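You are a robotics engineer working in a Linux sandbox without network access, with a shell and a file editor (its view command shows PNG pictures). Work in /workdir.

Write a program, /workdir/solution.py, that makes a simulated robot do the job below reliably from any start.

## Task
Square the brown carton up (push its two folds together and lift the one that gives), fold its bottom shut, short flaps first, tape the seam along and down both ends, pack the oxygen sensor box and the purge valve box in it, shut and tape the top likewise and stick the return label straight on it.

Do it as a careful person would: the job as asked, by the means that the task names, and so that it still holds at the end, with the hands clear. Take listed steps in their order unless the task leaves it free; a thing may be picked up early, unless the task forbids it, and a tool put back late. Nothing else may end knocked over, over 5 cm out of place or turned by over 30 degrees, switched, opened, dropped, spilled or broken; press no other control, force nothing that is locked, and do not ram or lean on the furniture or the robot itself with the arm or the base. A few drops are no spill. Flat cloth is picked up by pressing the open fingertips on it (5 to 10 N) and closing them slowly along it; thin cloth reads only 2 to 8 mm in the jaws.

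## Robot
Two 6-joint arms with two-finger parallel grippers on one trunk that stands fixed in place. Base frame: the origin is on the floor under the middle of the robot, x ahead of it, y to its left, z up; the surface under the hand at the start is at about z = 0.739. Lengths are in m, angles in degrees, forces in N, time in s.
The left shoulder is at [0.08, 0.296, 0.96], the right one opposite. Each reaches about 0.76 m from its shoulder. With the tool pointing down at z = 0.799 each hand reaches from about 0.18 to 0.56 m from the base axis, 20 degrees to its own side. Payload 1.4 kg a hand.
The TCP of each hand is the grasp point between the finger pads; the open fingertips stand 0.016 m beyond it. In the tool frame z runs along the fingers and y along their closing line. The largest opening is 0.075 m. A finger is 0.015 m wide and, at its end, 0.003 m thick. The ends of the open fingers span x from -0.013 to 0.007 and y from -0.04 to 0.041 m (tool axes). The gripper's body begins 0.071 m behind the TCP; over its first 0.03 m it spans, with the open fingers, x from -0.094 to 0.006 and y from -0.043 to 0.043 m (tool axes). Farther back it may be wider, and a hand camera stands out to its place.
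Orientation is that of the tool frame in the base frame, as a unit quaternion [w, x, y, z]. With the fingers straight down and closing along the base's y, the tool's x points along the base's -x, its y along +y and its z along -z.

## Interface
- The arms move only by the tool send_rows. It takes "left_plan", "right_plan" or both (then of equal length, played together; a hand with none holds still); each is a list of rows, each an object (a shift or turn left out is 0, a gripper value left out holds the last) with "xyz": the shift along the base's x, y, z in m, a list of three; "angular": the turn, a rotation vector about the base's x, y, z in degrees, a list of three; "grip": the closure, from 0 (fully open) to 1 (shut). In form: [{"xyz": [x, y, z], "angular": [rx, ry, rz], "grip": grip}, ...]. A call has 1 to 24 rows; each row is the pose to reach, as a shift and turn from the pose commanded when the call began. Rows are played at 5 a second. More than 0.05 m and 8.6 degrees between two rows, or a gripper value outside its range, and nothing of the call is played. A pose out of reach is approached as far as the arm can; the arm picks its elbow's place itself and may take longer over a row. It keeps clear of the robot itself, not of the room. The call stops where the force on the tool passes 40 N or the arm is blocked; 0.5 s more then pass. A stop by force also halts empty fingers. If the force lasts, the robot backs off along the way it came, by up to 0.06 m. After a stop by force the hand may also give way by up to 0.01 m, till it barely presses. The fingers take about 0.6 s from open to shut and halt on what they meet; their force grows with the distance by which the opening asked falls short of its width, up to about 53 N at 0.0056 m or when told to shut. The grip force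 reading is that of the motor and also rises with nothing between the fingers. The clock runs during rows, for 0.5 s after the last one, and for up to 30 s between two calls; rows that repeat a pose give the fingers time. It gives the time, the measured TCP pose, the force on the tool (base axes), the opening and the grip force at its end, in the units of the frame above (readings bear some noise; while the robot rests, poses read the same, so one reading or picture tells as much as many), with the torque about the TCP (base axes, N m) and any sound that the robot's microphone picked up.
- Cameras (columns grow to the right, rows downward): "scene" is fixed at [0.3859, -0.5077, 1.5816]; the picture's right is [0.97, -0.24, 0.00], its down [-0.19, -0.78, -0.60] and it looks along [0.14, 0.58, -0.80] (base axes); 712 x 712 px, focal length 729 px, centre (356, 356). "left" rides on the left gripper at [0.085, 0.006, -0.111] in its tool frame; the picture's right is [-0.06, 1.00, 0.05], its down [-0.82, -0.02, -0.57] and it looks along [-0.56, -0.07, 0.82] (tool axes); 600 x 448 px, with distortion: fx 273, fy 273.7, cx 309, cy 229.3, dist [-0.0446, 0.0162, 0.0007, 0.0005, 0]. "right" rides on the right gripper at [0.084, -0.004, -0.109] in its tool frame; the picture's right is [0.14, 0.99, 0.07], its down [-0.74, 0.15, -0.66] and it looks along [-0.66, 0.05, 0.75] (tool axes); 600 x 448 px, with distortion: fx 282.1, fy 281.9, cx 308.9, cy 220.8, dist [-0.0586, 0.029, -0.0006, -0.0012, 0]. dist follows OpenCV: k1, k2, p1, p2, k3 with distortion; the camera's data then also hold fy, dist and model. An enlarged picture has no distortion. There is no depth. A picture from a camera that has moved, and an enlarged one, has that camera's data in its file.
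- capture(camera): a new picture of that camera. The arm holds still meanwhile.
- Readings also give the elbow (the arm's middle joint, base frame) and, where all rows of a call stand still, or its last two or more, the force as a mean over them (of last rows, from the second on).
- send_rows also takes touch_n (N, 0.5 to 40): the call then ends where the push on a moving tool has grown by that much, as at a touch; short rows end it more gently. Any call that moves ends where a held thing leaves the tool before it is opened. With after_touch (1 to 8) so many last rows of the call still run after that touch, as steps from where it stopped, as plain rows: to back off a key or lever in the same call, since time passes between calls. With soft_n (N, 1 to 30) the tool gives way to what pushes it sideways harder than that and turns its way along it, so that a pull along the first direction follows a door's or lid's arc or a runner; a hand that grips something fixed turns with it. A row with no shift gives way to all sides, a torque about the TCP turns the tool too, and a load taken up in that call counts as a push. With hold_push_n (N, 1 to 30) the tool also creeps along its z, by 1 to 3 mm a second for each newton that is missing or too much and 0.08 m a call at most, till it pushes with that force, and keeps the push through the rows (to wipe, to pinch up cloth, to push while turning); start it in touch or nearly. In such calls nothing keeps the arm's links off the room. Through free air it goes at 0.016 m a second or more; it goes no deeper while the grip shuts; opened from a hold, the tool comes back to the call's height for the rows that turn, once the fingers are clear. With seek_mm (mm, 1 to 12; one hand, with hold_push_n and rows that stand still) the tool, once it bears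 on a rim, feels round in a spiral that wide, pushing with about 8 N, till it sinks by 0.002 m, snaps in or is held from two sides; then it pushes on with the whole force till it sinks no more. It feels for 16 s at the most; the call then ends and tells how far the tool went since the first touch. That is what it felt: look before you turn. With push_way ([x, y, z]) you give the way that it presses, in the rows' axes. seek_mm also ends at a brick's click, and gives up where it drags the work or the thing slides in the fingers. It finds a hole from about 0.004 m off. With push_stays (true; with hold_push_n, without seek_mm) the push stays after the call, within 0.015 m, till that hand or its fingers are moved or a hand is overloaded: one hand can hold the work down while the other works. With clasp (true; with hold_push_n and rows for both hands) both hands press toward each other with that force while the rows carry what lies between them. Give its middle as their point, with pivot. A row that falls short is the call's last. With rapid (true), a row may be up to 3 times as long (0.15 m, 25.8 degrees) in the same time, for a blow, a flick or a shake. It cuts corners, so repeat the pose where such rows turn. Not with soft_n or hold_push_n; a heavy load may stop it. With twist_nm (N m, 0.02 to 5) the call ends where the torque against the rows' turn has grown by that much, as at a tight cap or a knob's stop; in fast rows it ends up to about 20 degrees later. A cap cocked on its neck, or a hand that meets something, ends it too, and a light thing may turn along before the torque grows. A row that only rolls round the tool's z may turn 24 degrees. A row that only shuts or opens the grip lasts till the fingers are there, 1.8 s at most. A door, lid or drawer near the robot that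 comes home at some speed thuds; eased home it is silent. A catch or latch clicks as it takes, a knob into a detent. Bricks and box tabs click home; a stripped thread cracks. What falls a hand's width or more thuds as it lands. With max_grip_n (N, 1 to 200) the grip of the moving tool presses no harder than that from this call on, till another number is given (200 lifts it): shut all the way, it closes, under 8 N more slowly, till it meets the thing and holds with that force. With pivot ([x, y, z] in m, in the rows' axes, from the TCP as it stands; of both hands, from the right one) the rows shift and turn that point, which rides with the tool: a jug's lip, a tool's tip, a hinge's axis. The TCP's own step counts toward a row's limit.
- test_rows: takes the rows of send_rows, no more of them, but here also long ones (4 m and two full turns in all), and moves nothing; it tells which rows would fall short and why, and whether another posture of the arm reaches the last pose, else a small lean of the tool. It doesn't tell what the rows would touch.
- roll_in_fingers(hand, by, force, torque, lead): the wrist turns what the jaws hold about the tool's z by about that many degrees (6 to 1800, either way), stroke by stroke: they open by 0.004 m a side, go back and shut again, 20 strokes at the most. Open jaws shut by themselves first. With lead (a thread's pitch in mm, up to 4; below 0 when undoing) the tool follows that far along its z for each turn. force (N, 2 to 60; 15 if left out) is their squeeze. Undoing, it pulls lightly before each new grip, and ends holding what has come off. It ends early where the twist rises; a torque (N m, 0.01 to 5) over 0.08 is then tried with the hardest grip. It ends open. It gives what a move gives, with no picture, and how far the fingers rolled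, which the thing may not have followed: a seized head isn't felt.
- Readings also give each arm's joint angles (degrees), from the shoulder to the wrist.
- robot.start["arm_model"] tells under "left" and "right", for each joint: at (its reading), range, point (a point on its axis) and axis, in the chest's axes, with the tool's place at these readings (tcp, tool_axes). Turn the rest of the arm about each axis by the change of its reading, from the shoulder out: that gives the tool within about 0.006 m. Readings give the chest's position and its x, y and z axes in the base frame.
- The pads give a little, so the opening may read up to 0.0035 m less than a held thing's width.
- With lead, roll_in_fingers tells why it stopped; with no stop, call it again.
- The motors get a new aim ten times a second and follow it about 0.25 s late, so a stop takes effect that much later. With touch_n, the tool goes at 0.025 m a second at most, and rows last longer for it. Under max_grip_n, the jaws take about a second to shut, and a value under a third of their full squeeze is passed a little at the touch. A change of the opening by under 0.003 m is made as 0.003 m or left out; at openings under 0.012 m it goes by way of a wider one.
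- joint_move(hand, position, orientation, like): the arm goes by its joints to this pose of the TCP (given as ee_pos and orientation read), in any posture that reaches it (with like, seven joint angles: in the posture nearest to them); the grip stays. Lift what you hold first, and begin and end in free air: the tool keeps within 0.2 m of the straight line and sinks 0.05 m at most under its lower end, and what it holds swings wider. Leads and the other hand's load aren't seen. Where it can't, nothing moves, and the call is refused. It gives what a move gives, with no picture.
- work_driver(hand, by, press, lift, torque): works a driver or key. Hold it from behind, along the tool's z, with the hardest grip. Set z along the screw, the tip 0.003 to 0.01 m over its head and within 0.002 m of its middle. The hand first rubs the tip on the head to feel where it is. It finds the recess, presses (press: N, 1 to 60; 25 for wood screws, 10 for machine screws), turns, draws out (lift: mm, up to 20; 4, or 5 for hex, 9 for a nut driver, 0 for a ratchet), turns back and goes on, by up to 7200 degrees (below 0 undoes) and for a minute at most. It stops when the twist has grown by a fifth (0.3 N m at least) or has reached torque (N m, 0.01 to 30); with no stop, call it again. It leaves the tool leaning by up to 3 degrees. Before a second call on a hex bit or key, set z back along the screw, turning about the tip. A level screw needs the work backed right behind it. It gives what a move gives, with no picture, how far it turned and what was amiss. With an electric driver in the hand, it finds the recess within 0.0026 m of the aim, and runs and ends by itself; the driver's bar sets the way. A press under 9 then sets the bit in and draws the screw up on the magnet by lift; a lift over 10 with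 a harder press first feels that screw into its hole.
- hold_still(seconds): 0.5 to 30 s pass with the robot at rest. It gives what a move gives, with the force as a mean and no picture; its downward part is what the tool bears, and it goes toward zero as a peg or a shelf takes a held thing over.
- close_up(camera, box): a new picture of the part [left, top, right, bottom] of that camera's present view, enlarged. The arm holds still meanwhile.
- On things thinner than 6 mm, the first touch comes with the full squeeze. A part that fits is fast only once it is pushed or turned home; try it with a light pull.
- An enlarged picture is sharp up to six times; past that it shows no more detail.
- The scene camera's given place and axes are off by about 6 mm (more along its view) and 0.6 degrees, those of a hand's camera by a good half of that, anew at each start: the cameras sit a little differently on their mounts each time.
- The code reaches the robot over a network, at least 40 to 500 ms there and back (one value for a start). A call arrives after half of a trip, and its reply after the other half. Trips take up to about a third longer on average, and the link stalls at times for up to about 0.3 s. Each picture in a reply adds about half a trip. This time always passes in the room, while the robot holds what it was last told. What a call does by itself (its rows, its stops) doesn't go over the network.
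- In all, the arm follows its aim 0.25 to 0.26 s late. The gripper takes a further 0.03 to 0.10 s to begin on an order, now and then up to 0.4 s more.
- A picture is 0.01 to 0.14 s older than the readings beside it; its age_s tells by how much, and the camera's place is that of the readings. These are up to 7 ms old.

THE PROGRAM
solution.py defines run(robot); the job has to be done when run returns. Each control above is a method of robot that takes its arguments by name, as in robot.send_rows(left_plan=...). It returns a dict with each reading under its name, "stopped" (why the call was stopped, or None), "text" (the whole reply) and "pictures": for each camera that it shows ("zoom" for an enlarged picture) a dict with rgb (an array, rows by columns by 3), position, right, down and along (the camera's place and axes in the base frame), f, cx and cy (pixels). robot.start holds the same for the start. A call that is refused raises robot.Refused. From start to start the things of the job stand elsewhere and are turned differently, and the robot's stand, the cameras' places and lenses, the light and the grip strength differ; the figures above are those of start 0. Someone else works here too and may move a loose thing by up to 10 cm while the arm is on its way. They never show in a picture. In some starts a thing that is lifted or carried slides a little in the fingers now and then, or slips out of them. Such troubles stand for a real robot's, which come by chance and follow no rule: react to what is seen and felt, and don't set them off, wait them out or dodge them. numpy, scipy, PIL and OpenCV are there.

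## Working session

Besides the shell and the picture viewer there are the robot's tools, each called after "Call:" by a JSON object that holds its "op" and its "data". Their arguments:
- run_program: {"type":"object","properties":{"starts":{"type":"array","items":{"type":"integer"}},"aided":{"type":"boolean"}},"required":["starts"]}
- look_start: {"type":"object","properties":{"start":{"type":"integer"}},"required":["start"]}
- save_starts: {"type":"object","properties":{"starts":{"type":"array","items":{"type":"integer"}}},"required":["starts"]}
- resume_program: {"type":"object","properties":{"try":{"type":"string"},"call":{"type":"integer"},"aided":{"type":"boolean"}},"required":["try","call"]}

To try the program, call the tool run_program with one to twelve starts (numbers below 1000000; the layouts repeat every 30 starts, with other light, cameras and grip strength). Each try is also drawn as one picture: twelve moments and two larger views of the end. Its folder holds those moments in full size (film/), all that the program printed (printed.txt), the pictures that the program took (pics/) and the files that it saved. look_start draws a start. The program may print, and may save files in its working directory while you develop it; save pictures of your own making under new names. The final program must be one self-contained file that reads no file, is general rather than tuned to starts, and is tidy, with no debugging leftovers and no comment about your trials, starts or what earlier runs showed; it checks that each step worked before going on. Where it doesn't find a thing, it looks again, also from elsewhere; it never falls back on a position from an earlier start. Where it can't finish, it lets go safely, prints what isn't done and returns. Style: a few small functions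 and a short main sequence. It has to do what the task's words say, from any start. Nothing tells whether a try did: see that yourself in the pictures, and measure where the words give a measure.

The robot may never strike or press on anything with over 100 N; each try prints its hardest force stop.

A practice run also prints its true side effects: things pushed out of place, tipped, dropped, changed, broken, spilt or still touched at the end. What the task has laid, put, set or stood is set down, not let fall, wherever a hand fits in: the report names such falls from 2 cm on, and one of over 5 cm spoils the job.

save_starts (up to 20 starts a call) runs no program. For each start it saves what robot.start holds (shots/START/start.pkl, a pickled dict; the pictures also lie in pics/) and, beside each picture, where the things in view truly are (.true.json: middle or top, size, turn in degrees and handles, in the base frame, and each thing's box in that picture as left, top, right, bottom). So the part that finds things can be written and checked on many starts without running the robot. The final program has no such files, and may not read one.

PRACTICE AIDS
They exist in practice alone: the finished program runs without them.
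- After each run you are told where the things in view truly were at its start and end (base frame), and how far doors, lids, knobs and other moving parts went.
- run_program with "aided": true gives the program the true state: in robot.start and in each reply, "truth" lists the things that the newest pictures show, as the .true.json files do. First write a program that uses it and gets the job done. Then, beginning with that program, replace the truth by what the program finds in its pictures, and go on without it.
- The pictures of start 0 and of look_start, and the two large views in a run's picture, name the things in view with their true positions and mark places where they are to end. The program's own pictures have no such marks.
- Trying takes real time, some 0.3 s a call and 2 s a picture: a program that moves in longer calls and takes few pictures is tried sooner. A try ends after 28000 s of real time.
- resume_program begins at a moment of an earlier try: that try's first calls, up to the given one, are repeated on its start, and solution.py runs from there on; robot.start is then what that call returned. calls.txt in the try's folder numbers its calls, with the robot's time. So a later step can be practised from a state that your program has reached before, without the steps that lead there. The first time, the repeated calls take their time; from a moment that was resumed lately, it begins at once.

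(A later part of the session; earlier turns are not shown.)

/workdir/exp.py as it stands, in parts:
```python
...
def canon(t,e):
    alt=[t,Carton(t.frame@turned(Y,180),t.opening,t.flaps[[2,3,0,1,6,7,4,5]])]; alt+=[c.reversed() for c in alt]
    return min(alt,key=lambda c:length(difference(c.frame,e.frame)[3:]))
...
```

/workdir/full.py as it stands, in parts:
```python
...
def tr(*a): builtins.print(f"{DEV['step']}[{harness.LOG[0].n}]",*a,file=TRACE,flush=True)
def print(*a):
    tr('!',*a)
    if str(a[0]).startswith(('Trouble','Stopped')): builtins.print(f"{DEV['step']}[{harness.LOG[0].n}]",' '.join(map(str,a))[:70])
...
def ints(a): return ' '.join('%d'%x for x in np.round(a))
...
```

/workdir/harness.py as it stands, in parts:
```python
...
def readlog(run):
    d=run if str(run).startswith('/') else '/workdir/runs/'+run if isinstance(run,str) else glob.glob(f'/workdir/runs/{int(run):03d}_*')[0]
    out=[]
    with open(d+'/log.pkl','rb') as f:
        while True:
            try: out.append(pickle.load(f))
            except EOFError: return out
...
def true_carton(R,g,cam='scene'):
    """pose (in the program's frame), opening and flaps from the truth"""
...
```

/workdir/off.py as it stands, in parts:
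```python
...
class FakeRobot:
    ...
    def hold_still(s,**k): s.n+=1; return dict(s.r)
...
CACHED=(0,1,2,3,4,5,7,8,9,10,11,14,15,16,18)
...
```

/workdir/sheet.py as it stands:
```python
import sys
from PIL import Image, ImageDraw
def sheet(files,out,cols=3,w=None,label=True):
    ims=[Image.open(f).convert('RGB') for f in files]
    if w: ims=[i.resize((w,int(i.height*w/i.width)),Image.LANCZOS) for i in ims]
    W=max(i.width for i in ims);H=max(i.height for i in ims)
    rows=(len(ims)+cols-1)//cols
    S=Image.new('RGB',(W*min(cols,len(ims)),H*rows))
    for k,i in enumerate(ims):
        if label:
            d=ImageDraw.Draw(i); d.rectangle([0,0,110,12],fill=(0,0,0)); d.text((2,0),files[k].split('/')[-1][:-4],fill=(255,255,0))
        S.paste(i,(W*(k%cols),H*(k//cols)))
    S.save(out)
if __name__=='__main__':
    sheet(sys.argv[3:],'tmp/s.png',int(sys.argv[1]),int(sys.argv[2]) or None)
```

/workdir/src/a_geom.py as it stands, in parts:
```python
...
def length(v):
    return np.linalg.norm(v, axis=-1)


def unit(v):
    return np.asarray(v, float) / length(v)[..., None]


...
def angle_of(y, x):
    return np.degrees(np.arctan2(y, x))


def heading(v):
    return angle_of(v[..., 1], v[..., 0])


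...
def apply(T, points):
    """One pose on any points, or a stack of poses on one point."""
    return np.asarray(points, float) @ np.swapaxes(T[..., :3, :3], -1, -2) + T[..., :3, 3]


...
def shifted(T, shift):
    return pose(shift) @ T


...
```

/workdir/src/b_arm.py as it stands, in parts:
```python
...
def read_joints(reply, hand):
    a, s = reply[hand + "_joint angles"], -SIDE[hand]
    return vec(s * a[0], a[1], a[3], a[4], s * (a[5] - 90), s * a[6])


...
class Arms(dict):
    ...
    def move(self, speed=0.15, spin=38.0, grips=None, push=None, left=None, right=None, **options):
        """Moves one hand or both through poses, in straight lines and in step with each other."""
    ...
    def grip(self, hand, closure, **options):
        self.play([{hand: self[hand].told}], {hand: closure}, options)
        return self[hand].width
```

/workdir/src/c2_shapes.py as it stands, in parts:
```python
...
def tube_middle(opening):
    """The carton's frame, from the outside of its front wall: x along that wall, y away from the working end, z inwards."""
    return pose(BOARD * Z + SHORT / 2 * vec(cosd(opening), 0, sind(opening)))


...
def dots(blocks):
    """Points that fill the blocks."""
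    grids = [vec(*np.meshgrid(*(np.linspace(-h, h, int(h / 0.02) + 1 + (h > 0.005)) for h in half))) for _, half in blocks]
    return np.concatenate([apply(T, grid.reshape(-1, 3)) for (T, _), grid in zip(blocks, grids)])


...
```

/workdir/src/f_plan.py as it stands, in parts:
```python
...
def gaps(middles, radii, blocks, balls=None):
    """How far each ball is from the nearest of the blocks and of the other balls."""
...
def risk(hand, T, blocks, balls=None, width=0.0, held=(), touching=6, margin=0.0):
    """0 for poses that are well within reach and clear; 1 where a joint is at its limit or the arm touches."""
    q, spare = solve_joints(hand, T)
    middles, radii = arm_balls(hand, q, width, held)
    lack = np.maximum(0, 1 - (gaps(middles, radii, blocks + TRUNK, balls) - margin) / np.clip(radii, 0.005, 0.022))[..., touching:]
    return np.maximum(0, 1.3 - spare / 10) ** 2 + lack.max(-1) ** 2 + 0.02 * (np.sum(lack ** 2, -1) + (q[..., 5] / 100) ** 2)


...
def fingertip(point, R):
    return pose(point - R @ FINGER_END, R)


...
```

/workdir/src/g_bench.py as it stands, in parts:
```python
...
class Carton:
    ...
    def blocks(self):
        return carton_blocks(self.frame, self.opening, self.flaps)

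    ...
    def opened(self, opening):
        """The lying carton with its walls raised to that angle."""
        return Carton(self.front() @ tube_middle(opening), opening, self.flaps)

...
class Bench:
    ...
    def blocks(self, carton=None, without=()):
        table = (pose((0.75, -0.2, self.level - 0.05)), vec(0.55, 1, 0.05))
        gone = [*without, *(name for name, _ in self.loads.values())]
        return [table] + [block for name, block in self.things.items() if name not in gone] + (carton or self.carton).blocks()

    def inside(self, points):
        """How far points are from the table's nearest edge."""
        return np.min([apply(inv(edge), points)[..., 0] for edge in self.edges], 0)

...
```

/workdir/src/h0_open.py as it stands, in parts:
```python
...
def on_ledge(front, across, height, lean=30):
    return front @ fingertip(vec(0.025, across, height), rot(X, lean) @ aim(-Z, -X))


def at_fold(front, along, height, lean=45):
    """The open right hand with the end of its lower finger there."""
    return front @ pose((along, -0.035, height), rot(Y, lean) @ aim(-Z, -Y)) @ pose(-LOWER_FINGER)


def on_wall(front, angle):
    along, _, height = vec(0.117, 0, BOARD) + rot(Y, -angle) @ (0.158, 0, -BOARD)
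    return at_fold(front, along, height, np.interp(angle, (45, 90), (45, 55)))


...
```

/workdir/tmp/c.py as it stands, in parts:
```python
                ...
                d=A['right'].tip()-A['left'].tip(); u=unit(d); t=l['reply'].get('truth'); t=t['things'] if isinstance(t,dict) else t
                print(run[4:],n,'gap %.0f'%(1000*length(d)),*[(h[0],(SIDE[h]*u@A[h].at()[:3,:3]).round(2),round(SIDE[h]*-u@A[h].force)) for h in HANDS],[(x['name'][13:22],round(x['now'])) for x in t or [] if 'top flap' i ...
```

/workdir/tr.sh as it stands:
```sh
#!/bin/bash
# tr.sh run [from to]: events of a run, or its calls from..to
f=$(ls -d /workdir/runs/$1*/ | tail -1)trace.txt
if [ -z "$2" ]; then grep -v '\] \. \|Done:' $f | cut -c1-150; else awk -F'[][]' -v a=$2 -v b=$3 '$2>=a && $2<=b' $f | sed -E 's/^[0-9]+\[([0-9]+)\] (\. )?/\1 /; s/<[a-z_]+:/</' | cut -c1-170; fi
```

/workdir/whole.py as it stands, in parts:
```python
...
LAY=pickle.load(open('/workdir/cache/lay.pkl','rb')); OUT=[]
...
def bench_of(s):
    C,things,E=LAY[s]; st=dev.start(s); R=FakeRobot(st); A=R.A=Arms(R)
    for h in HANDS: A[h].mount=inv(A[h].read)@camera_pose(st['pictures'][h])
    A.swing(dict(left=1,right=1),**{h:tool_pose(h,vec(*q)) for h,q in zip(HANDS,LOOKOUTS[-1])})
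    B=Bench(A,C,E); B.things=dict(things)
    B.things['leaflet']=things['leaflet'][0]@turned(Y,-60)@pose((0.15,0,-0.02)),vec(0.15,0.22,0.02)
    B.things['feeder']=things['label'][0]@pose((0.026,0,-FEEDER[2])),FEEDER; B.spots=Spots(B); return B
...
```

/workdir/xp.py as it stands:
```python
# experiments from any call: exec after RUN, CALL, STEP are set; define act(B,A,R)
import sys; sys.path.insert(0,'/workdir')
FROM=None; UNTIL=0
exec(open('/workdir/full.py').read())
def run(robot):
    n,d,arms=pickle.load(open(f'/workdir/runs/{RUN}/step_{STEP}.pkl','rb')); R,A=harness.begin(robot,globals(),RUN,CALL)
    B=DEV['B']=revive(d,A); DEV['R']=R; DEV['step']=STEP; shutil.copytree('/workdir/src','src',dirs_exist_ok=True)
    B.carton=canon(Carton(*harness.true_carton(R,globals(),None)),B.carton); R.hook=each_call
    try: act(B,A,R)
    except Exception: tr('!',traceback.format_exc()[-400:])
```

Call:
{"op": "resume_program", "data": {"try": "101_start1", "call": 337, "aided": true}}

```text
start 1: the program ran to its end; ended at 740 s after 12 calls; force stops 0; side effects: ship carton left top is still touched; ship carton right top is still touched; picture: runs/105_start1/film.png
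truly, at the start (base frame, m): brown carton middle [0.448, -0.204, 0.736], turned -108.0 degrees; oxygen sensor box middle [0.381, 0.157, 0.751], turned 94.0 degrees; brown carton inside top [0.405, -0.19, 0.822], turned -108.0 degrees; purge valve box middle [0.447, 0.035, 0.754], turned 77.0 degrees; return label middle [0.584, 0.048, 0.809], turned -129.0 degrees; brown carton front bottom flap middle [0.359, -0.175, 0.736], turned to 0.0 degrees (shut 90.0, open 0.0); brown carton left bottom flap middle [0.373, -0.143, 0.742], turned to 0.0 degrees (shut 90.0, open 0.0); brown carton back bottom flap middle [0.307, -0.337, 0.745], turned to 0.0 degrees (shut 90.0, open 0.0); brown carton left wall middle [0.459, -0.17, 0.742], turned to 2.0 degrees (shut 90.0, open 0.0); brown carton back wall middle [0.397, -0.365, 0.745], turned to 178.0 degrees (shut 90.0, open 0.0); brown carton front top flap middle [0.537, -0.232, 0.736], turned to 0.0 degrees (shut 90.0, open 0.0); brown carton left top flap middle [0.544, -0.197, 0.742], turned to 0.0 degrees (shut 90.0, open 0.0); brown carton back top flap middle [0.486, -0.394, 0.745], turned to 0.0 degrees (shut 90.0, open 0.0); leaflet middle [0.689, -0.309, 0.866], turned -103.0 degrees; red tape gun middle [0.388, -0.58, 0.763], turned 33.0 degrees; label feeder middle [0.604, 0.032, 0.771], turned -129.0 degrees
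truly, at the end (base frame, m): brown carton middle [0.5, -0.047, 0.91], turned -27.0 degrees; oxygen sensor box middle [0.43, 0.252, 0.751], turned 174.0 degrees; brown carton inside top [0.519, -0.008, 0.823], turned -27.0 degrees; purge valve box middle [0.563, 0.279, 0.754], turned 98.0 degrees; return label middle [0.587, 0.049, 0.809], turned -127.0 degrees; brown carton left top flap middle [0.353, -0.075, 0.824], turned to 2.1 degrees (shut 90.0, open 0.0); brown carton right top flap middle [0.568, -0.183, 0.824], turned to 2.2 degrees (shut 90.0, open 0.0); brown carton left wall middle [0.392, 0.006, 0.823], turned to 88.5 degrees (shut 90.0, open 0.0); brown carton front top flap middle [0.457, -0.131, 0.906], turned to 5.5 degrees (shut 90.0, open 0.0); brown carton right wall middle [0.61, -0.103, 0.823], turned to 88.5 degrees (shut 90.0, open 0.0); brown carton left bottom flap middle [0.451, 0.026, 0.824], turned to 93.0 degrees (shut 90.0, open 0.0); leaflet middle [0.697, -0.312, 0.866], turned -103.0 degrees; brown carton front bottom flap middle [0.522, -0.002, 0.866], turned to 90.3 degrees (shut 90.0, open 0.0); brown carton back top flap middle [0.46, -0.134, 0.738], turned to 1.1 degrees (shut 90.0, open 0.0); brown carton back bottom flap middle [0.525, -0.005, 0.779], turned to 90.3 degrees (shut 90.0, open 0.0); brown carton back wall middle [0.502, -0.05, 0.736], turned to 91.5 degrees (shut 90.0, open 0.0)
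truly, parts that move: brown carton front bottom flap turns from 90 (shut) to 0 (open) degrees: 0 at the start, 0 to 90.4 on the way, 90.3 at the end; brown carton left bottom flap turns from 90 (shut) to 0 (open) degrees: 0 at the start, 0 to 95.5 on the way, 93 at the end; brown carton back bottom flap turns from 90 (shut) to 0 (open) degrees: 0 at the start, 0 to 90.4 on the way, 90.3 at the end; brown carton left wall turns from 90 (shut) to 0 (open) degrees: 2 at the start, 2 to 88.5 on the way, 88.5 at the end; brown carton back wall turns from 90 (shut) to 0 (open) degrees: 178 at the start, 91.5 to 178 on the way, 91.5 at the end; brown carton front top flap turns from 90 (shut) to 0 (open) degrees: 0 at the start, 0 to 16.1 on the way, 5.5 at the end; brown carton left top flap turns from 90 (shut) to 0 (open) degrees: 0 at the start, 0 to 4.6 on the way, 2.1 at the end; brown carton back top flap turns from 90 (shut) to 0 (open) degrees: 0 at the start, 0 to 2.2 on the way, 1.1 at the end
```

```bash
cd /workdir && ./tr.sh 105_start1 303 380 | cut -c1-130; python3 sheet.py 3 450 $(ls runs/105_start1/pics/*zoom*.png | sed -n '1p;3p;6p')
```

```text
339  off 0 1 0, 0 0 0 op 88 fl 90 92 90 93 | 0 4 -5 F -8 3 -3 ; -1 0 -2 F 5 -3 -2 
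341  off 0 0 0, 0 0 0 op 88 fl 90 92 90 93 | 0 5 -3 F -8 3 -4 ; -1 0 -1 F 3 -2 -2 
343  off 0 -1 0, 0 0 1 op 88 fl 90 92 90 93 | 0 3 -4 F -6 2 -4 ; 0 0 0 F 6 -3 -2 
345  off 1 -1 1, 0 0 1 op 88 fl 90 92 90 93 | 0 4 -3 F -7 4 -4 ; -1 0 -1 F 5 -3 -2 
347  off 1 -2 0, 0 0 1 op 88 fl 90 92 90 93 | 0 3 -4 F -8 4 -3 ; 0 1 0 F 6 -4 0 
349  off 1 -3 1, 0 0 2 op 88 fl 90 92 90 93 | 1 3 -3 F -7 4 -3 ; 1 1 3 F 3 -3 -1 
```

View /workdir/tmp/s.png

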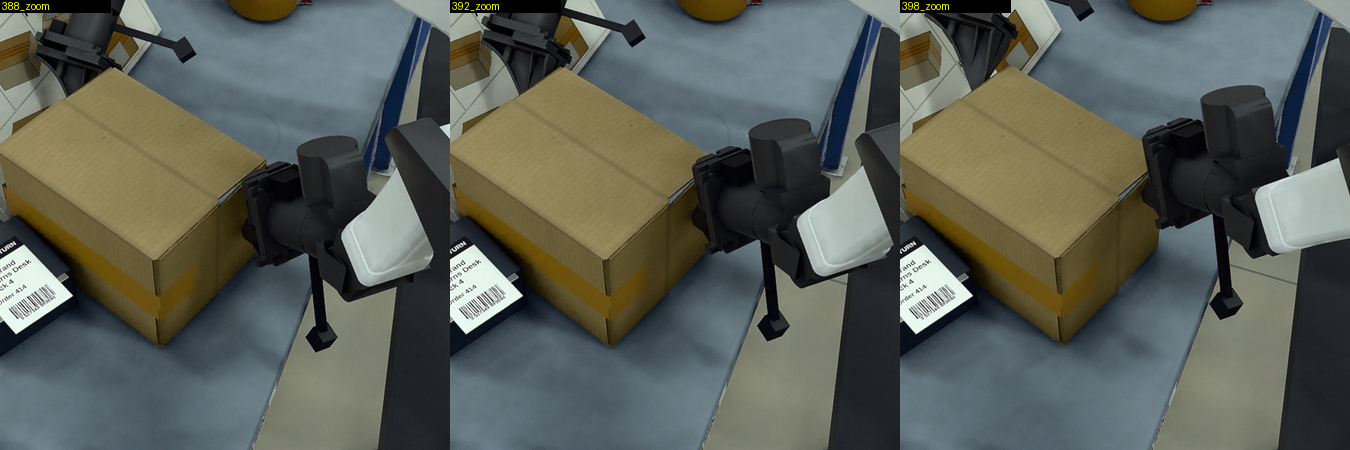

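```bash
cd /workdir && cat > solution.py <<'E'
RUN,CALL,STEP='101_start1',337,6
exec(open('/workdir/xp.py').read())
def act(B,A,R):
    push={h:A[h].push for h in HANDS}; G={h:A[h].goal for h in HANDS}; hook=R.hook; R.hook=None
    def trial(tag,G,k=1):
        A.move(0.08,**{h:shifted(G[h],-0.02*unit(push[h])) for h in HANDS}); A.move(0.05,**G)
        p={h:k*push[h] for h in HANDS}; A.move(push=p,**G); tr(tag); R.hook=hook
        A.move(0.05,push=p,**{h:shifted(G[h],0.025*Z) for h in HANDS}); R.hook=None
        A.move(0.05,push=p,**G); off()
    def off(): A.move(**{h:A[h].goal for h in HANDS}); A.move(**{h:shifted(A[h].goal,-0.02*unit(push[h])) for h in HANDS})
    def leant(h,share):
        T=G[h]; u=unit(push[h]); ax=np.cross(T[:3,2],u); return fingertip(apply(T,FINGER_END),rot(ax,share*angle_of(length(ax),T[:3,2]@u))@T[:3,:3])
    off(); trial('same',G)
    for h in HANDS: A.grip(h,0.7); A.grip(h,1)
    trial('regripped',G)
    trial('left square',dict(G,left=leant('left',0.7)))
    trial('both squarer',dict(left=leant('left',0.7),right=leant('right',0.2)))
E
```

```text
(no output)
```

Call:
{"op": "resume_program", "data": {"try": "101_start1", "call": 337, "aided": true}}

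```text
start 1: the program ran to its end; ended at 769 s after 34 calls; force stops 0; side effects: ship carton left top is still touched; ship carton right top is still touched; picture: runs/106_start1/film.png
truly, at the start (base frame, m): brown carton middle [0.448, -0.204, 0.736], turned -108.0 degrees; oxygen sensor box middle [0.381, 0.157, 0.751], turned 94.0 degrees; brown carton inside top [0.405, -0.19, 0.822], turned -108.0 degrees; purge valve box middle [0.447, 0.035, 0.754], turned 77.0 degrees; return label middle [0.584, 0.048, 0.809], turned -129.0 degrees; brown carton front bottom flap middle [0.359, -0.175, 0.736], turned to 0.0 degrees (shut 90.0, open 0.0); brown carton left bottom flap middle [0.373, -0.143, 0.742], turned to 0.0 degrees (shut 90.0, open 0.0); brown carton back bottom flap middle [0.307, -0.337, 0.745], turned to 0.0 degrees (shut 90.0, open 0.0); brown carton left wall middle [0.459, -0.17, 0.742], turned to 2.0 degrees (shut 90.0, open 0.0); brown carton back wall middle [0.397, -0.365, 0.745], turned to 178.0 degrees (shut 90.0, open 0.0); brown carton front top flap middle [0.537, -0.232, 0.736], turned to 0.0 degrees (shut 90.0, open 0.0); brown carton left top flap middle [0.544, -0.197, 0.742], turned to 0.0 degrees (shut 90.0, open 0.0); brown carton back top flap middle [0.486, -0.394, 0.745], turned to 0.0 degrees (shut 90.0, open 0.0); leaflet middle [0.689, -0.309, 0.866], turned -103.0 degrees; red tape gun middle [0.388, -0.58, 0.763], turned 33.0 degrees; label feeder middle [0.604, 0.032, 0.771], turned -129.0 degrees
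truly, at the end (base frame, m): brown carton middle [0.484, -0.036, 0.911], turned -33.0 degrees; oxygen sensor box middle [0.43, 0.252, 0.751], turned 174.0 degrees; brown carton inside top [0.51, 0.004, 0.826], turned -33.0 degrees; purge valve box middle [0.563, 0.279, 0.754], turned 98.0 degrees; return label middle [0.587, 0.049, 0.809], turned -127.0 degrees; brown carton left top flap middle [0.338, -0.045, 0.821], turned to 2.1 degrees (shut 90.0, open 0.0); brown carton right top flap middle [0.54, -0.176, 0.821], turned to 2.2 degrees (shut 90.0, open 0.0); brown carton left wall middle [0.386, 0.032, 0.824], turned to 88.5 degrees (shut 90.0, open 0.0); brown carton front top flap middle [0.433, -0.115, 0.903], turned to 5.5 degrees (shut 90.0, open 0.0); brown carton left bottom flap middle [0.446, 0.045, 0.827], turned to 93.0 degrees (shut 90.0, open 0.0); brown carton back top flap middle [0.44, -0.112, 0.736], turned to 2.3 degrees (shut 90.0, open 0.0); brown carton right bottom flap middle [0.579, -0.039, 0.825], turned to 91.2 degrees (shut 90.0, open 0.0); leaflet middle [0.709, -0.315, 0.866], turned -102.0 degrees; brown carton back wall middle [0.492, -0.033, 0.738], turned to 91.5 degrees (shut 90.0, open 0.0); brown carton front bottom flap middle [0.513, 0.007, 0.87], turned to 90.3 degrees (shut 90.0, open 0.0); brown carton back bottom flap middle [0.518, 0.008, 0.783], turned to 90.3 degrees (shut 90.0, open 0.0)
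truly, parts that move: brown carton front bottom flap turns from 90 (shut) to 0 (open) degrees: 0 at the start, 0 to 90.3 on the way, 90.3 at the end; brown carton left bottom flap turns from 90 (shut) to 0 (open) degrees: 0 at the start, 0 to 93 on the way, 93 at the end; brown carton back bottom flap turns from 90 (shut) to 0 (open) degrees: 0 at the start, 0 to 90.3 on the way, 90.3 at the end; brown carton left wall turns from 90 (shut) to 0 (open) degrees: 2 at the start, 2 to 88.5 on the way, 88.5 at the end; brown carton back wall turns from 90 (shut) to 0 (open) degrees: 178 at the start, 91.5 to 178 on the way, 91.5 at the end; brown carton front top flap turns from 90 (shut) to 0 (open) degrees: 0 at the start, 0 to 5.5 on the way, 5.5 at the end; brown carton left top flap turns from 90 (shut) to 0 (open) degrees: 0 at the start, 0 to 2.1 on the way, 2.1 at the end; brown carton back top flap turns from 90 (shut) to 0 (open) degrees: 0 at the start, 0 to 2.4 on the way, 2.3 at the end
```

```bash
cd /workdir && ./tr.sh 106_start1 303 480 | cut -c1-130
```

```text
342 same
343  off 1 -1 0, 0 0 0 op 88 fl 90 92 90 93 | 0 4 -2 F -8 4 -2 ; -1 0 -2 F 5 -3 -2 
353 regripped
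354  off 2 0 0, 0 0 0 op 88 fl 90 92 90 93 | 0 5 -3 F -6 2 -4 ; -1 0 0 F 6 -4 -1 
360 left square
361  off 1 2 10, -1 4 0 op 88 fl 90 92 90 93 | 2 2 -2 F -5 1 -4 ; -1 1 -3 F 6 -3 -2 
367 both squarer
368  off 0 11 0, 0 0 -5 op 88 fl 90 91 90 93 | -5 16 -24 F -11 5 -4 ; -23 -15 -9 F 14 -8 -2 
```

```bash
cd /workdir && cat > solution.py <<'E'
RUN,CALL,STEP='101_start0',278,6
exec(open('/workdir/xp.py').read())
def act(B,A,R):
    R.hook=None; B.carton=Carton(B.spots.lying,90,np.repeat((0,90),4))
    def true(): B.carton=canon(Carton(*harness.true_carton(R,globals())),B.carton); return B.carton.frame
    for ux,uy in ((0,0),(-.25,0),(-.45,0),(-.65,0),(.25,0),(.45,0),(.7,0),(0,.25),(0,.5),(0,.7),(-.43,.29),(.4,.3),(.6,.42)):
        F=true(); u=vec(ux,uy,np.sqrt(1-ux*ux-uy*uy)); G={}; pins={h:vec(-SIDE[h]*(LONG/2+BOARD+0.002),-0.075,0) for h in HANDS}
        for h in HANDS:
            opts=np.array([fingertip(apply(F,pins[h]),aim(SIDE[h]*F[:3,0],rot(F[:3,0],a)@Z)@aim(u*(1,s,1),X).T) for a in range(0,360,10) for s in (1,-1)])
            r=risk(h,opts,B.blocks()); G[h]=opts[r.argmin()]
            if r.min()>1: tr('risk',h,r.min())
        push={h:8*SIDE[h]*F[:3,0] for h in HANDS}
        for h in HANDS: B.go(h,shifted(G[h],-0.02*unit(push[h])),1)
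        A.move(0.05,**G); A.move(push=push,**G)
        A.move(0.05,push=push,**{h:shifted(G[h],0.025*Z) for h in HANDS}); F2=true(); R.hold_still(seconds=2); F3=true()
        tr((ux,uy),'lift',*[ints([1000*(apply(f,pins[h])-apply(F,pins[h]))[2] for h in HANDS])+',' for f in (F2,F3)],'gap %.0f'%(1000*length(A['left'].tip()-A['right'].tip())),ints(B.carton.flaps[:4]))
        A.move(0.05,push=push,**G); A.move(**G); A.move(**{h:shifted(G[h],-0.02*unit(push[h])) for h in HANDS})
E
```

```text
(no output)
```

Call:
{"op": "resume_program", "data": {"try": "101_start0", "call": 278, "aided": true}}

```text
start 0: the program ran to its end; ended at 620 s after 3 calls; force stops 0; side effects: none; picture: runs/107_start0/film.png
truly, at the start (base frame, m): brown carton middle [0.465, -0.003, 0.741], turned -92.0 degrees; oxygen sensor box middle [0.473, 0.309, 0.757], turned 55.0 degrees; brown carton inside top [0.42, -0.001, 0.827], turned -92.0 degrees; purge valve box middle [0.351, 0.18, 0.76], turned -25.0 degrees; return label middle [0.58, 0.249, 0.814], turned -88.0 degrees; brown carton front bottom flap middle [0.371, 0.001, 0.741], turned to 0.0 degrees (shut 90.0, open 0.0); brown carton left bottom flap middle [0.376, 0.036, 0.748], turned to 0.0 degrees (shut 90.0, open 0.0); brown carton back bottom flap middle [0.364, -0.168, 0.751], turned to 0.0 degrees (shut 90.0, open 0.0); brown carton right bottom flap middle [0.366, -0.204, 0.744], turned to -0.0 degrees (shut 90.0, open 0.0); brown carton left wall middle [0.466, 0.033, 0.748], turned to 2.0 degrees (shut 90.0, open 0.0); brown carton back wall middle [0.458, -0.172, 0.751], turned to 178.0 degrees (shut 90.0, open 0.0); brown carton right wall middle [0.456, -0.208, 0.744], turned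 to 2.0 degrees (shut 90.0, open 0.0); brown carton left top flap middle [0.556, 0.029, 0.748], turned to 0.0 degrees (shut 90.0, open 0.0); brown carton front top flap middle [0.558, -0.006, 0.741], turned to 0.0 degrees (shut 90.0, open 0.0); brown carton back top flap middle [0.551, -0.176, 0.751], turned to 0.0 degrees (shut 90.0, open 0.0); label feeder middle [0.606, 0.25, 0.776], turned -88.0 degrees
truly, at the end (base frame, m): brown carton middle [0.459, -0.104, 0.914], turned -96.0 degrees; oxygen sensor box middle [0.473, 0.309, 0.757], turned 55.0 degrees; brown carton inside top [0.504, -0.108, 0.828], turned -96.0 degrees; purge valve box middle [0.394, 0.394, 0.76], turned 55.0 degrees; return label middle [0.58, 0.249, 0.814], turned -88.0 degrees; brown carton left top flap middle [0.382, 0.026, 0.827], turned to -0.5 degrees (shut 90.0, open 0.0); brown carton left wall middle [0.471, 0.017, 0.827], turned to 89.3 degrees (shut 90.0, open 0.0); brown carton left bottom flap middle [0.511, -0.031, 0.828], turned to 93.4 degrees (shut 90.0, open 0.0); brown carton back top flap middle [0.366, -0.097, 0.741], turned to 0.9 degrees (shut 90.0, open 0.0); brown carton front top flap middle [0.366, -0.095, 0.914], turned to 0.1 degrees (shut 90.0, open 0.0); brown carton back wall middle [0.459, -0.106, 0.741], turned to 90.7 degrees (shut 90.0, open 0.0); brown carton back bottom flap middle [0.509, -0.111, 0.784], turned to 90.4 degrees (shut 90.0, open 0.0); brown carton front bottom flap middle [0.509, -0.109, 0.871], turned to 90.4 degrees (shut 90.0, open 0.0); brown carton right top flap middle [0.358, -0.217, 0.828], turned to 0.2 degrees (shut 90.0, open 0.0); brown carton right wall middle [0.447, -0.226, 0.828], turned to 89.3 degrees (shut 90.0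, open 0.0); label feeder middle [0.606, 0.25, 0.776], turned -88.0 degrees
truly, parts that move: brown carton front bottom flap turns from 90 (shut) to 0 (open) degrees: 0 at the start, -2 to 90.5 on the way, 90.4 at the end; brown carton left bottom flap turns from 90 (shut) to 0 (open) degrees: 0 at the start, -0.5 to 158.7 on the way, 93.4 at the end; brown carton back bottom flap turns from 90 (shut) to 0 (open) degrees: 0 at the start, -7.9 to 90.5 on the way, 90.4 at the end; brown carton right bottom flap turns from 90 (shut) to 0 (open) degrees: -0 at the start, -1.2 to 153 on the way, 93.6 at the end; brown carton left wall turns from 90 (shut) to 0 (open) degrees: 2 at the start, 2 to 135 on the way, 89.3 at the end; brown carton back wall turns from 90 (shut) to 0 (open) degrees: 178 at the start, 45 to 178 on the way, 90.7 at the end; brown carton right wall turns from 90 (shut) to 0 (open) degrees: 2 at the start, 2 to 135 on the way, 89.3 at the end; brown carton left top flap turns from 90 (shut) to 0 (open) degrees: 0 at the start, -0.5 to 0 on the way, -0.5 at the end
```

```bash
cd /workdir && cat runs/107_start0/trace.txt | cut -c1-150
```

```text
6[279] risk left 1.9468207204434191
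6[279] risk right 6.0825224858225395
6[281] ! eback (most recent call last):
  File "<string>", line 9, in run
  File "solution.py", line 13, in act
    for h in HANDS: B.go(h,shifted(G[h],-0.02*unit(push[h])),1)
                    ~~~~^^^^^^^^^^^^^^^^^^^^^^^^^^^^^^^^^^^^^^^
  File "/workdir/src/g_bench.py", line 123, in go
    raise Failed(f"the {hand} hand does not reach that far")
<run_path>.Failed: the right hand does not reach that far
```

```bash
cd /workdir && cat > solution.py <<'E'
RUN,CALL,STEP='101_start0',278,6
exec(open('/workdir/xp.py').read())
def act(B,A,R):
    R.hook=None; h='left'; P=vec(0.37,0.19,B.level+0.001)
    for n,(ux,uy) in enumerate(((0,0),(0,0),(-.25,0),(-.45,0),(.25,0),(.45,0),(.7,0),(0,.25),(0,.5),(0,.7),(-.43,.29),(.4,.3),(.6,.42))):
        u=vec(ux,uy,np.sqrt(1-ux*ux-uy*uy))
        opts=np.array([fingertip(P+0.01*Z*(n==0),aim(-Z,rot(Z,a)@X)@aim(u,X).T) for a in range(0,360,10)])
        r=risk(h,opts,B.blocks()); G=opts[r.argmin()]; p={h:-10*Z*(n>0)}
        B.go(h,shifted(G,0.03*Z),1); A.move(0.05,left=G); A.move(push=p,left=G); out=[]
        for s in (1,-1):
            A.move(0.04,push=p,left=shifted(G,0.035*s*X)); out.append(np.r_[A[h].force,1000*(A[h].tip()-apply(A[h].goal,FINGER_END))])
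        tr((ux,uy),'risk %.1f'%r.min(),'Fx %.1f lag %.1f'%((out[1]-out[0])[0]/2,(out[1]-out[0])[3]/2),'Fz %.1f'%((out[1]+out[0])[2]/2))
        A.move(left=A[h].goal); A.move(left=shifted(A[h].goal,0.03*Z))
E
```

```text
(no output)
```

Call:
{"op": "resume_program", "data": {"try": "101_start0", "call": 278}}

```text
start 0: the program ran to its end; ended at 650 s after 25 calls; force stops 1, the hardest at 53 N; side effects: none; picture: runs/108_start0/film.png
truly, at the start (base frame, m): brown carton middle [0.465, -0.003, 0.741], turned -92.0 degrees; oxygen sensor box middle [0.473, 0.309, 0.757], turned 55.0 degrees; brown carton inside top [0.42, -0.001, 0.827], turned -92.0 degrees; purge valve box middle [0.351, 0.18, 0.76], turned -25.0 degrees; return label middle [0.58, 0.249, 0.814], turned -88.0 degrees; brown carton front bottom flap middle [0.371, 0.001, 0.741], turned to 0.0 degrees (shut 90.0, open 0.0); brown carton left bottom flap middle [0.376, 0.036, 0.748], turned to 0.0 degrees (shut 90.0, open 0.0); brown carton back bottom flap middle [0.364, -0.168, 0.751], turned to 0.0 degrees (shut 90.0, open 0.0); brown carton right bottom flap middle [0.366, -0.204, 0.744], turned to -0.0 degrees (shut 90.0, open 0.0); brown carton left wall middle [0.466, 0.033, 0.748], turned to 2.0 degrees (shut 90.0, open 0.0); brown carton back wall middle [0.458, -0.172, 0.751], turned to 178.0 degrees (shut 90.0, open 0.0); brown carton right wall middle [0.456, -0.208, 0.744], turned to 2.0 degrees (shut 90.0, open 0.0); brown carton left top flap middle [0.556, 0.029, 0.748], turned to 0.0 degrees (shut 90.0, open 0.0); brown carton front top flap middle [0.558, -0.006, 0.741], turned to 0.0 degrees (shut 90.0, open 0.0); brown carton back top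 flap middle [0.551, -0.176, 0.751], turned to 0.0 degrees (shut 90.0, open 0.0); label feeder middle [0.606, 0.25, 0.776], turned -88.0 degrees
truly, at the end (base frame, m): brown carton middle [0.459, -0.104, 0.914], turned -96.0 degrees; oxygen sensor box middle [0.473, 0.309, 0.757], turned 55.0 degrees; purge valve box middle [0.394, 0.394, 0.76], turned 55.0 degrees; return label middle [0.58, 0.249, 0.814], turned -88.0 degrees; brown carton left top flap middle [0.382, 0.026, 0.827], turned to -0.5 degrees (shut 90.0, open 0.0); brown carton front top flap middle [0.366, -0.095, 0.914], turned to 0.1 degrees (shut 90.0, open 0.0); brown carton left wall middle [0.471, 0.017, 0.827], turned to 89.3 degrees (shut 90.0, open 0.0); brown carton right top flap middle [0.358, -0.217, 0.828], turned to 0.2 degrees (shut 90.0, open 0.0); brown carton right wall middle [0.447, -0.226, 0.828], turned to 89.3 degrees (shut 90.0, open 0.0); label feeder middle [0.606, 0.25, 0.776], turned -88.0 degrees; brown carton front bottom flap middle [0.509, -0.109, 0.871], turned to 90.4 degrees (shut 90.0, open 0.0); brown carton back top flap middle [0.366, -0.097, 0.741], turned to 0.9 degrees (shut 90.0, open 0.0); brown carton back wall middle [0.459, -0.106, 0.741], turned to 90.7 degrees (shut 90.0, open 0.0); brown carton back bottom flap middle [0.509, -0.111, 0.784], turned to 90.4 degrees (shut 90.0, open 0.0)
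truly, parts that move: brown carton front bottom flap turns from 90 (shut) to 0 (open) degrees: 0 at the start, 0 to 90.4 on the way, 90.4 at the end; brown carton left bottom flap turns from 90 (shut) to 0 (open) degrees: 0 at the start, 0 to 0 on the way, 0 at the end; brown carton back bottom flap turns from 90 (shut) to 0 (open) degrees: 0 at the start, 0 to 90.4 on the way, 90.4 at the end; brown carton right bottom flap turns from 90 (shut) to 0 (open) degrees: -0 at the start, -0 to -0 on the way, -0 at the end; brown carton left wall turns from 90 (shut) to 0 (open) degrees: 2 at the start, 2 to 89.3 on the way, 89.3 at the end; brown carton back wall turns from 90 (shut) to 0 (open) degrees: 178 at the start, 90.7 to 178 on the way, 90.7 at the end; brown carton right wall turns from 90 (shut) to 0 (open) degrees: 2 at the start, 2 to 89.3 on the way, 89.3 at the end; brown carton left top flap turns from 90 (shut) to 0 (open) degrees: 0 at the start, -0.5 to 0 on the way, -0.5 at the end
```

```bash
cd /workdir && cat runs/108_start0/trace.txt | cut -c1-150
```

```text
6[283] (0, 0) risk 0.0 Fx 3.5 lag -1.7 Fz -0.2
6[290] (0, 0) risk 0.0 Fx 7.0 lag 33.4 Fz 8.2
6[297] (-0.25, 0) risk 0.0 Fx 8.1 lag 33.5 Fz 11.0
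6[303] ! [303] STOPPED stopped in row 5 (left hand): the force on the tool passed its limit at 53 N (the readings are from after the stop); the comman
6[303] ! ip(*orders.values())], grips, options)
    ~~~~~~~~~^^^^^^^^^^^^^^^^^^^^^^^^^^^^^^^^^^^^^^^^^^^^^^^^^^^^^^^^^^^^^^^^^^^^^^^^^^^
  File "/workdir/src/b_arm.py", line 189, in play
    raise (Slipped if "left the tool" in stopped else Stopped)(stopped.split(";")[0])
<run_path>.Stopped: stopped in row 5 (left hand): the force on the tool passed its limit at 53 N (the readings are from after the stop)
```

```bash
cd /workdir && grep -n "def why" -A14 exp.py; cat > tmp/o.py <<'E'
__name__='x'
exec(open('/workdir/whole.py').read())
for s in CACHED:
    C,things,E=LAY[s]; B=bench_of(s); flat=Carton(tube_middle(2)); pts=dots(flat.blocks()+flat.opened(136).blocks())
    F=B.spots.flat@inv(tube_middle(2))
    for tag,T in (('is',C),('spot',F)):
        room={n:round(1000*float(gaps(apply(T,pts),0,[B.things[n]]).min())) for n in ('leaflet','feeder','label')}
        rs=[risk("left", on_ledge(T, *p), [], margin=0.005) for p in ((-0.13, 0.004, 16), (-0.15, 0.03))]+[risk("right", U, []) for U in (at_fold(T, 0.305, 0.03), on_wall(T, 45))]
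        print(s if tag=='is' else '   |',(T[:2,3]*100).round().astype(int),round(heading(T[:3,0])),*room.values(),'in',round(1000*B.inside(T[:3,3])),np.round(rs,1),end='\n' if tag=='spot' else '')
E
python3 tmp/o.py
```

```text
60:def why(hand,T,blocks,balls=None,width=0.0,held=(),touching=6):
61-    q,spare=solve_joints(hand,T); m,r=arm_balls(hand,q,width,held)
62-    names=['fing']*24+['body']*9+['wrist']*3+['brack']*4+['cam']+['l3']*3+['fore']*4+['elbow']+['upper']*2+['held']*len(held)
63-    o=[]
64-    for tag,bl,ba in (('table',blocks[:1],None),('things',blocks[1:],None),('trunk',TRUNK,None),('arm',[],balls)):
65-        g=gaps(m,r,bl,ba); k=touching+np.argmin((g/np.clip(r,0.005,0.022))[touching:])
66-        if g[k]<0.6*np.clip(r[k],0.005,0.022): o.append('%s-%s %.0f'%(names[k],tag,1000*g[k]))
67-    return '%s spare %.0f %s'%(q.round().astype(int),spare,' '.join(o))
0 [46  1] -91 118 -1 15 in 180 [0. 0. 0. 0.]   | [48 -7] -98 93 48 60 in 198 [0. 0. 0. 0.]
1 [ 43 -20] -107 6 1 21 in 208 [4.8 2.2 0.  0. ]   | [49 -4] -100 -6 -8 30 in 246 [0. 0. 0. 0.]
2 [ 43 -15] -49 20 85 83 in 173 [ 95.4 126.  111.8  61.1]   | [ 46 -20] -115 103 28 28 in 197 [0. 0. 0. 0.]
3 [ 40 -10] -103 150 13 39 in 172 [0. 6. 0. 0.]   | [46 12] -107 194 21 23 in 171 [0.  0.1 0.  0. ]
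4 [41 -5] -48 36 102 111 in 131 [24.8 41.  72.4 37.3]   | [46 -9] -97 35 44 56 in 181 [0. 0. 0. 0.]
5 [ 52 -11] -85 73 23 41 in 220 [12.3  3.2 13.6 10.4]   | [47 -9] -99 125 35 49 in 172 [0. 0. 0. 0.]
7 [ 48 -21] -68 61 36 35 in 171 [102.5 107.2  88.6  49.5]   | [ 46 -18] -112 135 17 24 in 152 [0. 0. 0. 0.]
8 [ 38 -15] -91 156 10 21 in 100 [1.8 8.  0.1 0.1]   | [47 -8] -98 118 -8 46 in 179 [0. 0. 0. 0.]
9 [ 53 -24] -83 76 17 33 in 211 [96.3 80.4 75.7 44.2]   | [45 -6] -88 180 21 33 in 124 [0. 0. 0. 0.]
10 [ 46 -23] -84 25 -6 3 in 192 [61.6 51.6 24.2 19.4]   | [45 15] -107 153 23 22 in 150 [0.  0.1 0.  0. ]
11 [ 53 -26] -119 89 22 29 in 209 [22.6  0.7  0.   0. ]   | [50 -3] -99 178 18 41 in 123 [0. 0. 0. 0.]
14 [ 36 -23] -82 150 43 55 in 141 [50.9 65.3 17.6  6. ]   | [ 46 -17] -109 43 14 17 in 236 [0. 0. 0. 0.]
15 [ 42 -15] -103 101 41 52 in 135 [0.  3.4 0.  0. ]   | [45 -4] -86 39 42 33 in 143 [0. 0. 0. 0.]
16 [ 41 -11] -79 81 28 21 in 166 [14.5 12.6 10.2  3.5]   | [ 45 -13] -99 25 48 53 in 198 [0.  0.3 0.  0. ]
18 [ 41 -14] -95 153 40 22 in 148 [0.  4.2 0.  0. ]   | [ 46 -17] -109 108 27 26 in 201 [0. 0. 0. 0.]
```

```bash
cd /workdir && for s in 0 1 2 5 3; do echo == $s; grep -E 'raise_walls:(51|52|53|54|57|58|60|62)' runs/101_start$s/trace.txt | head -9 | sed -E 's/^[0-9]+\[([0-9]+)\] \. raise_walls//; s/<[a-z_]+:[0-9]+//; s/ fl [-0-9 ]+\|/ |/' | cut -c1-120; done
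```

```text
== 0
2[66] . go:125 off 0 1 0, 0 0 0 op 2 | 0 1 0 F 1 -2 1 ; 0 0 -1 F 1 -1 0 
:57 off 1 0 0, 0 0 -1 op 2 | 0 2 -1 F 0 -3 10 ; 0 0 -1 F 2 -2 0 
:58 off 1 0 0, 0 0 -1 op 2 | 1 2 -1 F -1 -3 10 ; 0 0 -1 F 2 -2 -1 
:62 off 3 2 0, 0 0 0 op 2 | 1 3 -1 F -1 0 9 ; -2 2 -3 F 0 -4 -1 
== 1
2[100] . go:125 off 0 2 -1, 0 0 0 op 2 | 0 1 1 F 1 -1 2 ; -1 -1 0 F 2 -1 0 
:57 off 1 1 -1, 0 0 -1 op 2 | 1 0 -2 F -1 0 11 ; -1 -1 0 F 1 0 0 
:58 off 1 1 -1, 0 0 -1 op 2 | 1 0 -2 F -1 -2 12 ; -1 -1 0 F 2 -1 -1 
:62 off 2 2 -1, 0 0 0 op 2 | 1 0 -2 F -1 -2 8 ; 0 4 -1 F 1 -4 0 
== 2
2[84] . go:125 off -1 1 0, 0 0 0 op 2 | 11 24 24 F -3 5 0 ; 1 0 0 F 0 0 -2 
2[85] . go:125 off -1 1 0, 0 0 0 op 2 | 0 0 1 F -1 4 0 ; 1 0 0 F 0 -1 -2 
:57 off 2 -1 0, 0 0 -1 op 2 | 0 1 -1 F -1 -2 8 ; 1 0 0 F 0 0 -1 
:58 off 2 -1 0, 0 0 -1 op 2 | 1 1 -1 F 0 -1 10 ; 1 0 0 F 0 0 -1 
:62 off 3 1 0, 0 0 0 op 2 | 2 2 -1 F 0 -2 9 ; -1 -1 -4 F 0 -6 -3 
== 5
2[66] . go:125 off 0 -1 1, 0 0 0 op 2 | 8 6 8 F 1 0 0 ; -1 -1 -1 F 2 -1 1 
2[67] . go:125 off 0 -1 1, 0 0 0 op 2 | 0 0 0 F 0 5 1 ; -1 -1 -1 F 2 -2 -1 
:57 off 2 -2 1, 0 0 -1 op 2 | 1 1 -2 F -1 -2 10 ; -1 -1 -1 F 0 -2 0 
:58 off 2 -2 1, 0 0 -1 op 2 | 1 1 -2 F -2 -2 12 ; -1 -1 -1 F 1 -1 -1 
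:62 off 3 -1 2, 0 0 0 op 3 | 1 2 -2 F -1 -3 10 ; -2 0 -1 F 2 -5 -1 
== 3
2[92] . go:125 off -1 1 1, 0 0 0 op 2 | -2 -1 0 F 0 0 1 ; 0 0 -1 F 2 0 0 
:57 off 0 0 1, 0 0 0 op 2 | -4 -1 -5 F -2 1 8 ; 0 0 -1 F 2 0 -1 
:58 off 0 0 1, 0 0 0 op 2 | -6 0 -7 F 1 0 5 ; 0 0 -1 F 2 0 -1 
:62 off 2 6 1, 0 0 0 op 2 | -6 0 -7 F 0 0 6 ; 1 3 1 F -2 -2 1 
```

```bash
cd /workdir && for s in 0 1 2 5 3; do echo == $s; grep -E '\. raise_walls:(55|56|63|65|67|68)' runs/101_start$s/trace.txt | head -8 | sed -E 's/^[0-9]+\[([0-9]+)\] \. raise_walls//; s/<[a-z_]+:[0-9]+//; s/ fl [-0-9 ]+\|/ |/' | cut -c1-120; done
```

```text
== 0
:55 off 0 1 0, 0 0 0 op 2 | 0 -1 1 F -2 3 0 ; 0 0 -1 F 1 -2 -1 
:56 off 1 0 0, 0 0 -1 op 2 | -2 0 0 F -3 4 1 ; 0 0 -1 F 1 -2 -1 
:67 off 24 148 57, 0 0 0 op 135 | 2 4 -1 F 1 -1 10 ; 0 -4 12 F -1 -4 5 
:68 off 17 92 82, 0 0 1 op 92 | 2 4 -1 F 0 0 8 ; 0 1 1 F -1 2 2 
== 1
:55 off 0 2 -1, 0 0 0 op 2 | 0 -1 2 F -2 5 1 ; -1 -1 0 F 1 -1 -1 
:56 off 1 1 -1, 0 0 -1 op 2 | -2 1 -1 F 0 2 0 ; -1 -1 0 F 2 0 -1 
:67 off 40 109 69, -1 -8 -7 op 135 | -11 -8 -5 F -4 1 10 ; -15 -30 15 F -15 -22 19 
:68 off 20 62 84, -1 -2 -7 op 92 | -12 -9 -5 F -4 0 11 ; 1 -1 1 F 1 0 1 
== 2
:55 off -1 1 0, 0 0 0 op 2 | 0 -2 2 F 0 -4 0 ; 1 -1 0 F 0 0 -2 
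:56 off 1 -1 0, 0 0 -1 op 2 | -2 1 1 F -5 9 1 ; 1 0 0 F 0 0 -1 
:67 off 58 142 57, 0 0 1 op 135 | 3 4 -2 F 0 0 8 ; -1 -6 10 F -2 -6 7 
:68 off 39 88 82, 0 0 1 op 92 | 3 4 -2 F -1 0 9 ; 0 1 1 F -2 2 0 
== 5
:55 off 0 -1 1, 0 0 0 op 2 | 1 -2 2 F 0 1 1 ; -1 -1 -1 F 2 -1 -1 
:56 off 2 -2 1, 0 0 0 op 2 | -2 0 0 F -4 6 2 ; -1 -1 -1 F 1 -2 0 
:67 off 19 146 58, 0 0 0 op 135 | 3 3 -2 F -1 -1 8 ; 0 -7 12 F -1 -5 5 
:68 off 14 89 83, 0 0 0 op 92 | 2 3 -2 F -1 0 8 ; 1 0 1 F -4 2 1 
== 3
:55 off -1 1 1, 0 0 0 op 2 | 0 -2 1 F -2 1 1 ; 0 0 -1 F 3 0 0 
:56 off 0 0 1, 0 0 0 op 2 | -2 0 -1 F -3 2 1 ; 0 0 -1 F 2 0 1 
:67  | -6 0 -7 F 1 1 7 ; -1 0 -1 F -2 -3 2 thud, thud
:68  | -6 0 -7 F 0 0 6 ; 1 2 2 F 1 1 1 
```

```bash
cd /workdir && for s in 0 1 2 5 3; do echo == $s; grep -E '\. raise_walls:(64|66)' runs/101_start$s/trace.txt | head -3 | sed -E 's/^[0-9]+\[([0-9]+)\] \. raise_walls/\1/; s/<[a-z_]+:[0-9]+//; s/ fl [-0-9 ]+\|/ |/' | cut -c1-120; done; python3 - <<'E'
exec(open('/workdir/off.py').read())
for s,n in ((0,70),(1,104),(2,89),(5,71),(3,96)):
    l=[l for l in harness.readlog(f'101_start{s}') if l['n']==n][0]; print(s,read_joints(l['reply'],'left').round())
E
```

```text
== 0
74:64 off 3 2 5, 0 0 0 op 6 | 1 3 -1 F 0 -1 10 ; -1 2 -2 F 2 -5 -3 
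75:64 off 8 28 58, 0 0 0 op 45 | 2 3 -1 F -1 -1 10 ; 1 2 -2 F 0 -1 -2 
76:66 off 24 148 57, 0 0 0 op 135 | 2 4 -1 F 0 -2 8 ; 0 -4 12 F 0 -5 5 
== 1
108:64 off 2 2 5, 0 0 0 op 6 | 1 0 -2 F -1 0 9 ; 0 4 0 F 0 -4 -2 
109:64 off 10 24 57, 0 0 -1 op 45 | 1 0 -2 F 0 -1 9 ; -3 2 -2 F 0 -2 -2 
110:66 off 39 108 69, -2 -8 -7 op 135 | -11 -8 -5 F -6 -1 9 ; -15 -31 15 F -14 -25 19 
== 2
93:64 off 4 2 5, 0 0 0 op 6 | 2 3 -1 F 0 -1 9 ; 1 0 -3 F 0 -5 -3 
94:64 off 14 26 59, 0 0 0 op 46 | 2 3 -2 F 0 0 9 ; 2 0 -2 F 1 -4 -2 
95:66 off 58 141 57, 0 0 1 op 135 | 3 4 -2 F 0 -1 8 ; -1 -6 10 F -4 -6 7 
== 5
75:64 off 3 -1 6, 0 0 0 op 6 | 1 2 -2 F 0 -2 10 ; -2 3 -3 F 0 -2 -1 
76:64 off 6 24 59, 0 0 0 op 46 | 2 2 -2 F 0 -2 9 ; -2 4 -5 F 1 -3 -3 
77:66 off 19 146 58, 0 0 0 op 135 | 2 3 -2 F 0 -2 8 ; 0 -7 12 F -2 -5 6 
== 3
100:64 off 4 9 6, -2 0 0 op 2 | -6 0 -7 F 1 0 7 ; 5 4 4 F 1 0 -3 
101:64 off 16 49 59, -16 5 0 op 2 | -6 0 -7 F 0 1 6 ; 2 6 4 F 0 -1 -2 thud
102:66 off 75 347 -216, -79 27 6 op 2 | -6 0 -7 F 0 0 7 ; -1 0 -1 F -4 -5 0 thud
0 [-64.  51.  90.  20. -21.  37.]
1 [-68.  50.  93.  12. -19.  50.]
2 [-70.  66.  63.  33. -20.  45.]
5 [-66.  58.  78.  27. -25.  34.]
3 [-46.  23. 149. -16. -11.  65.]
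```

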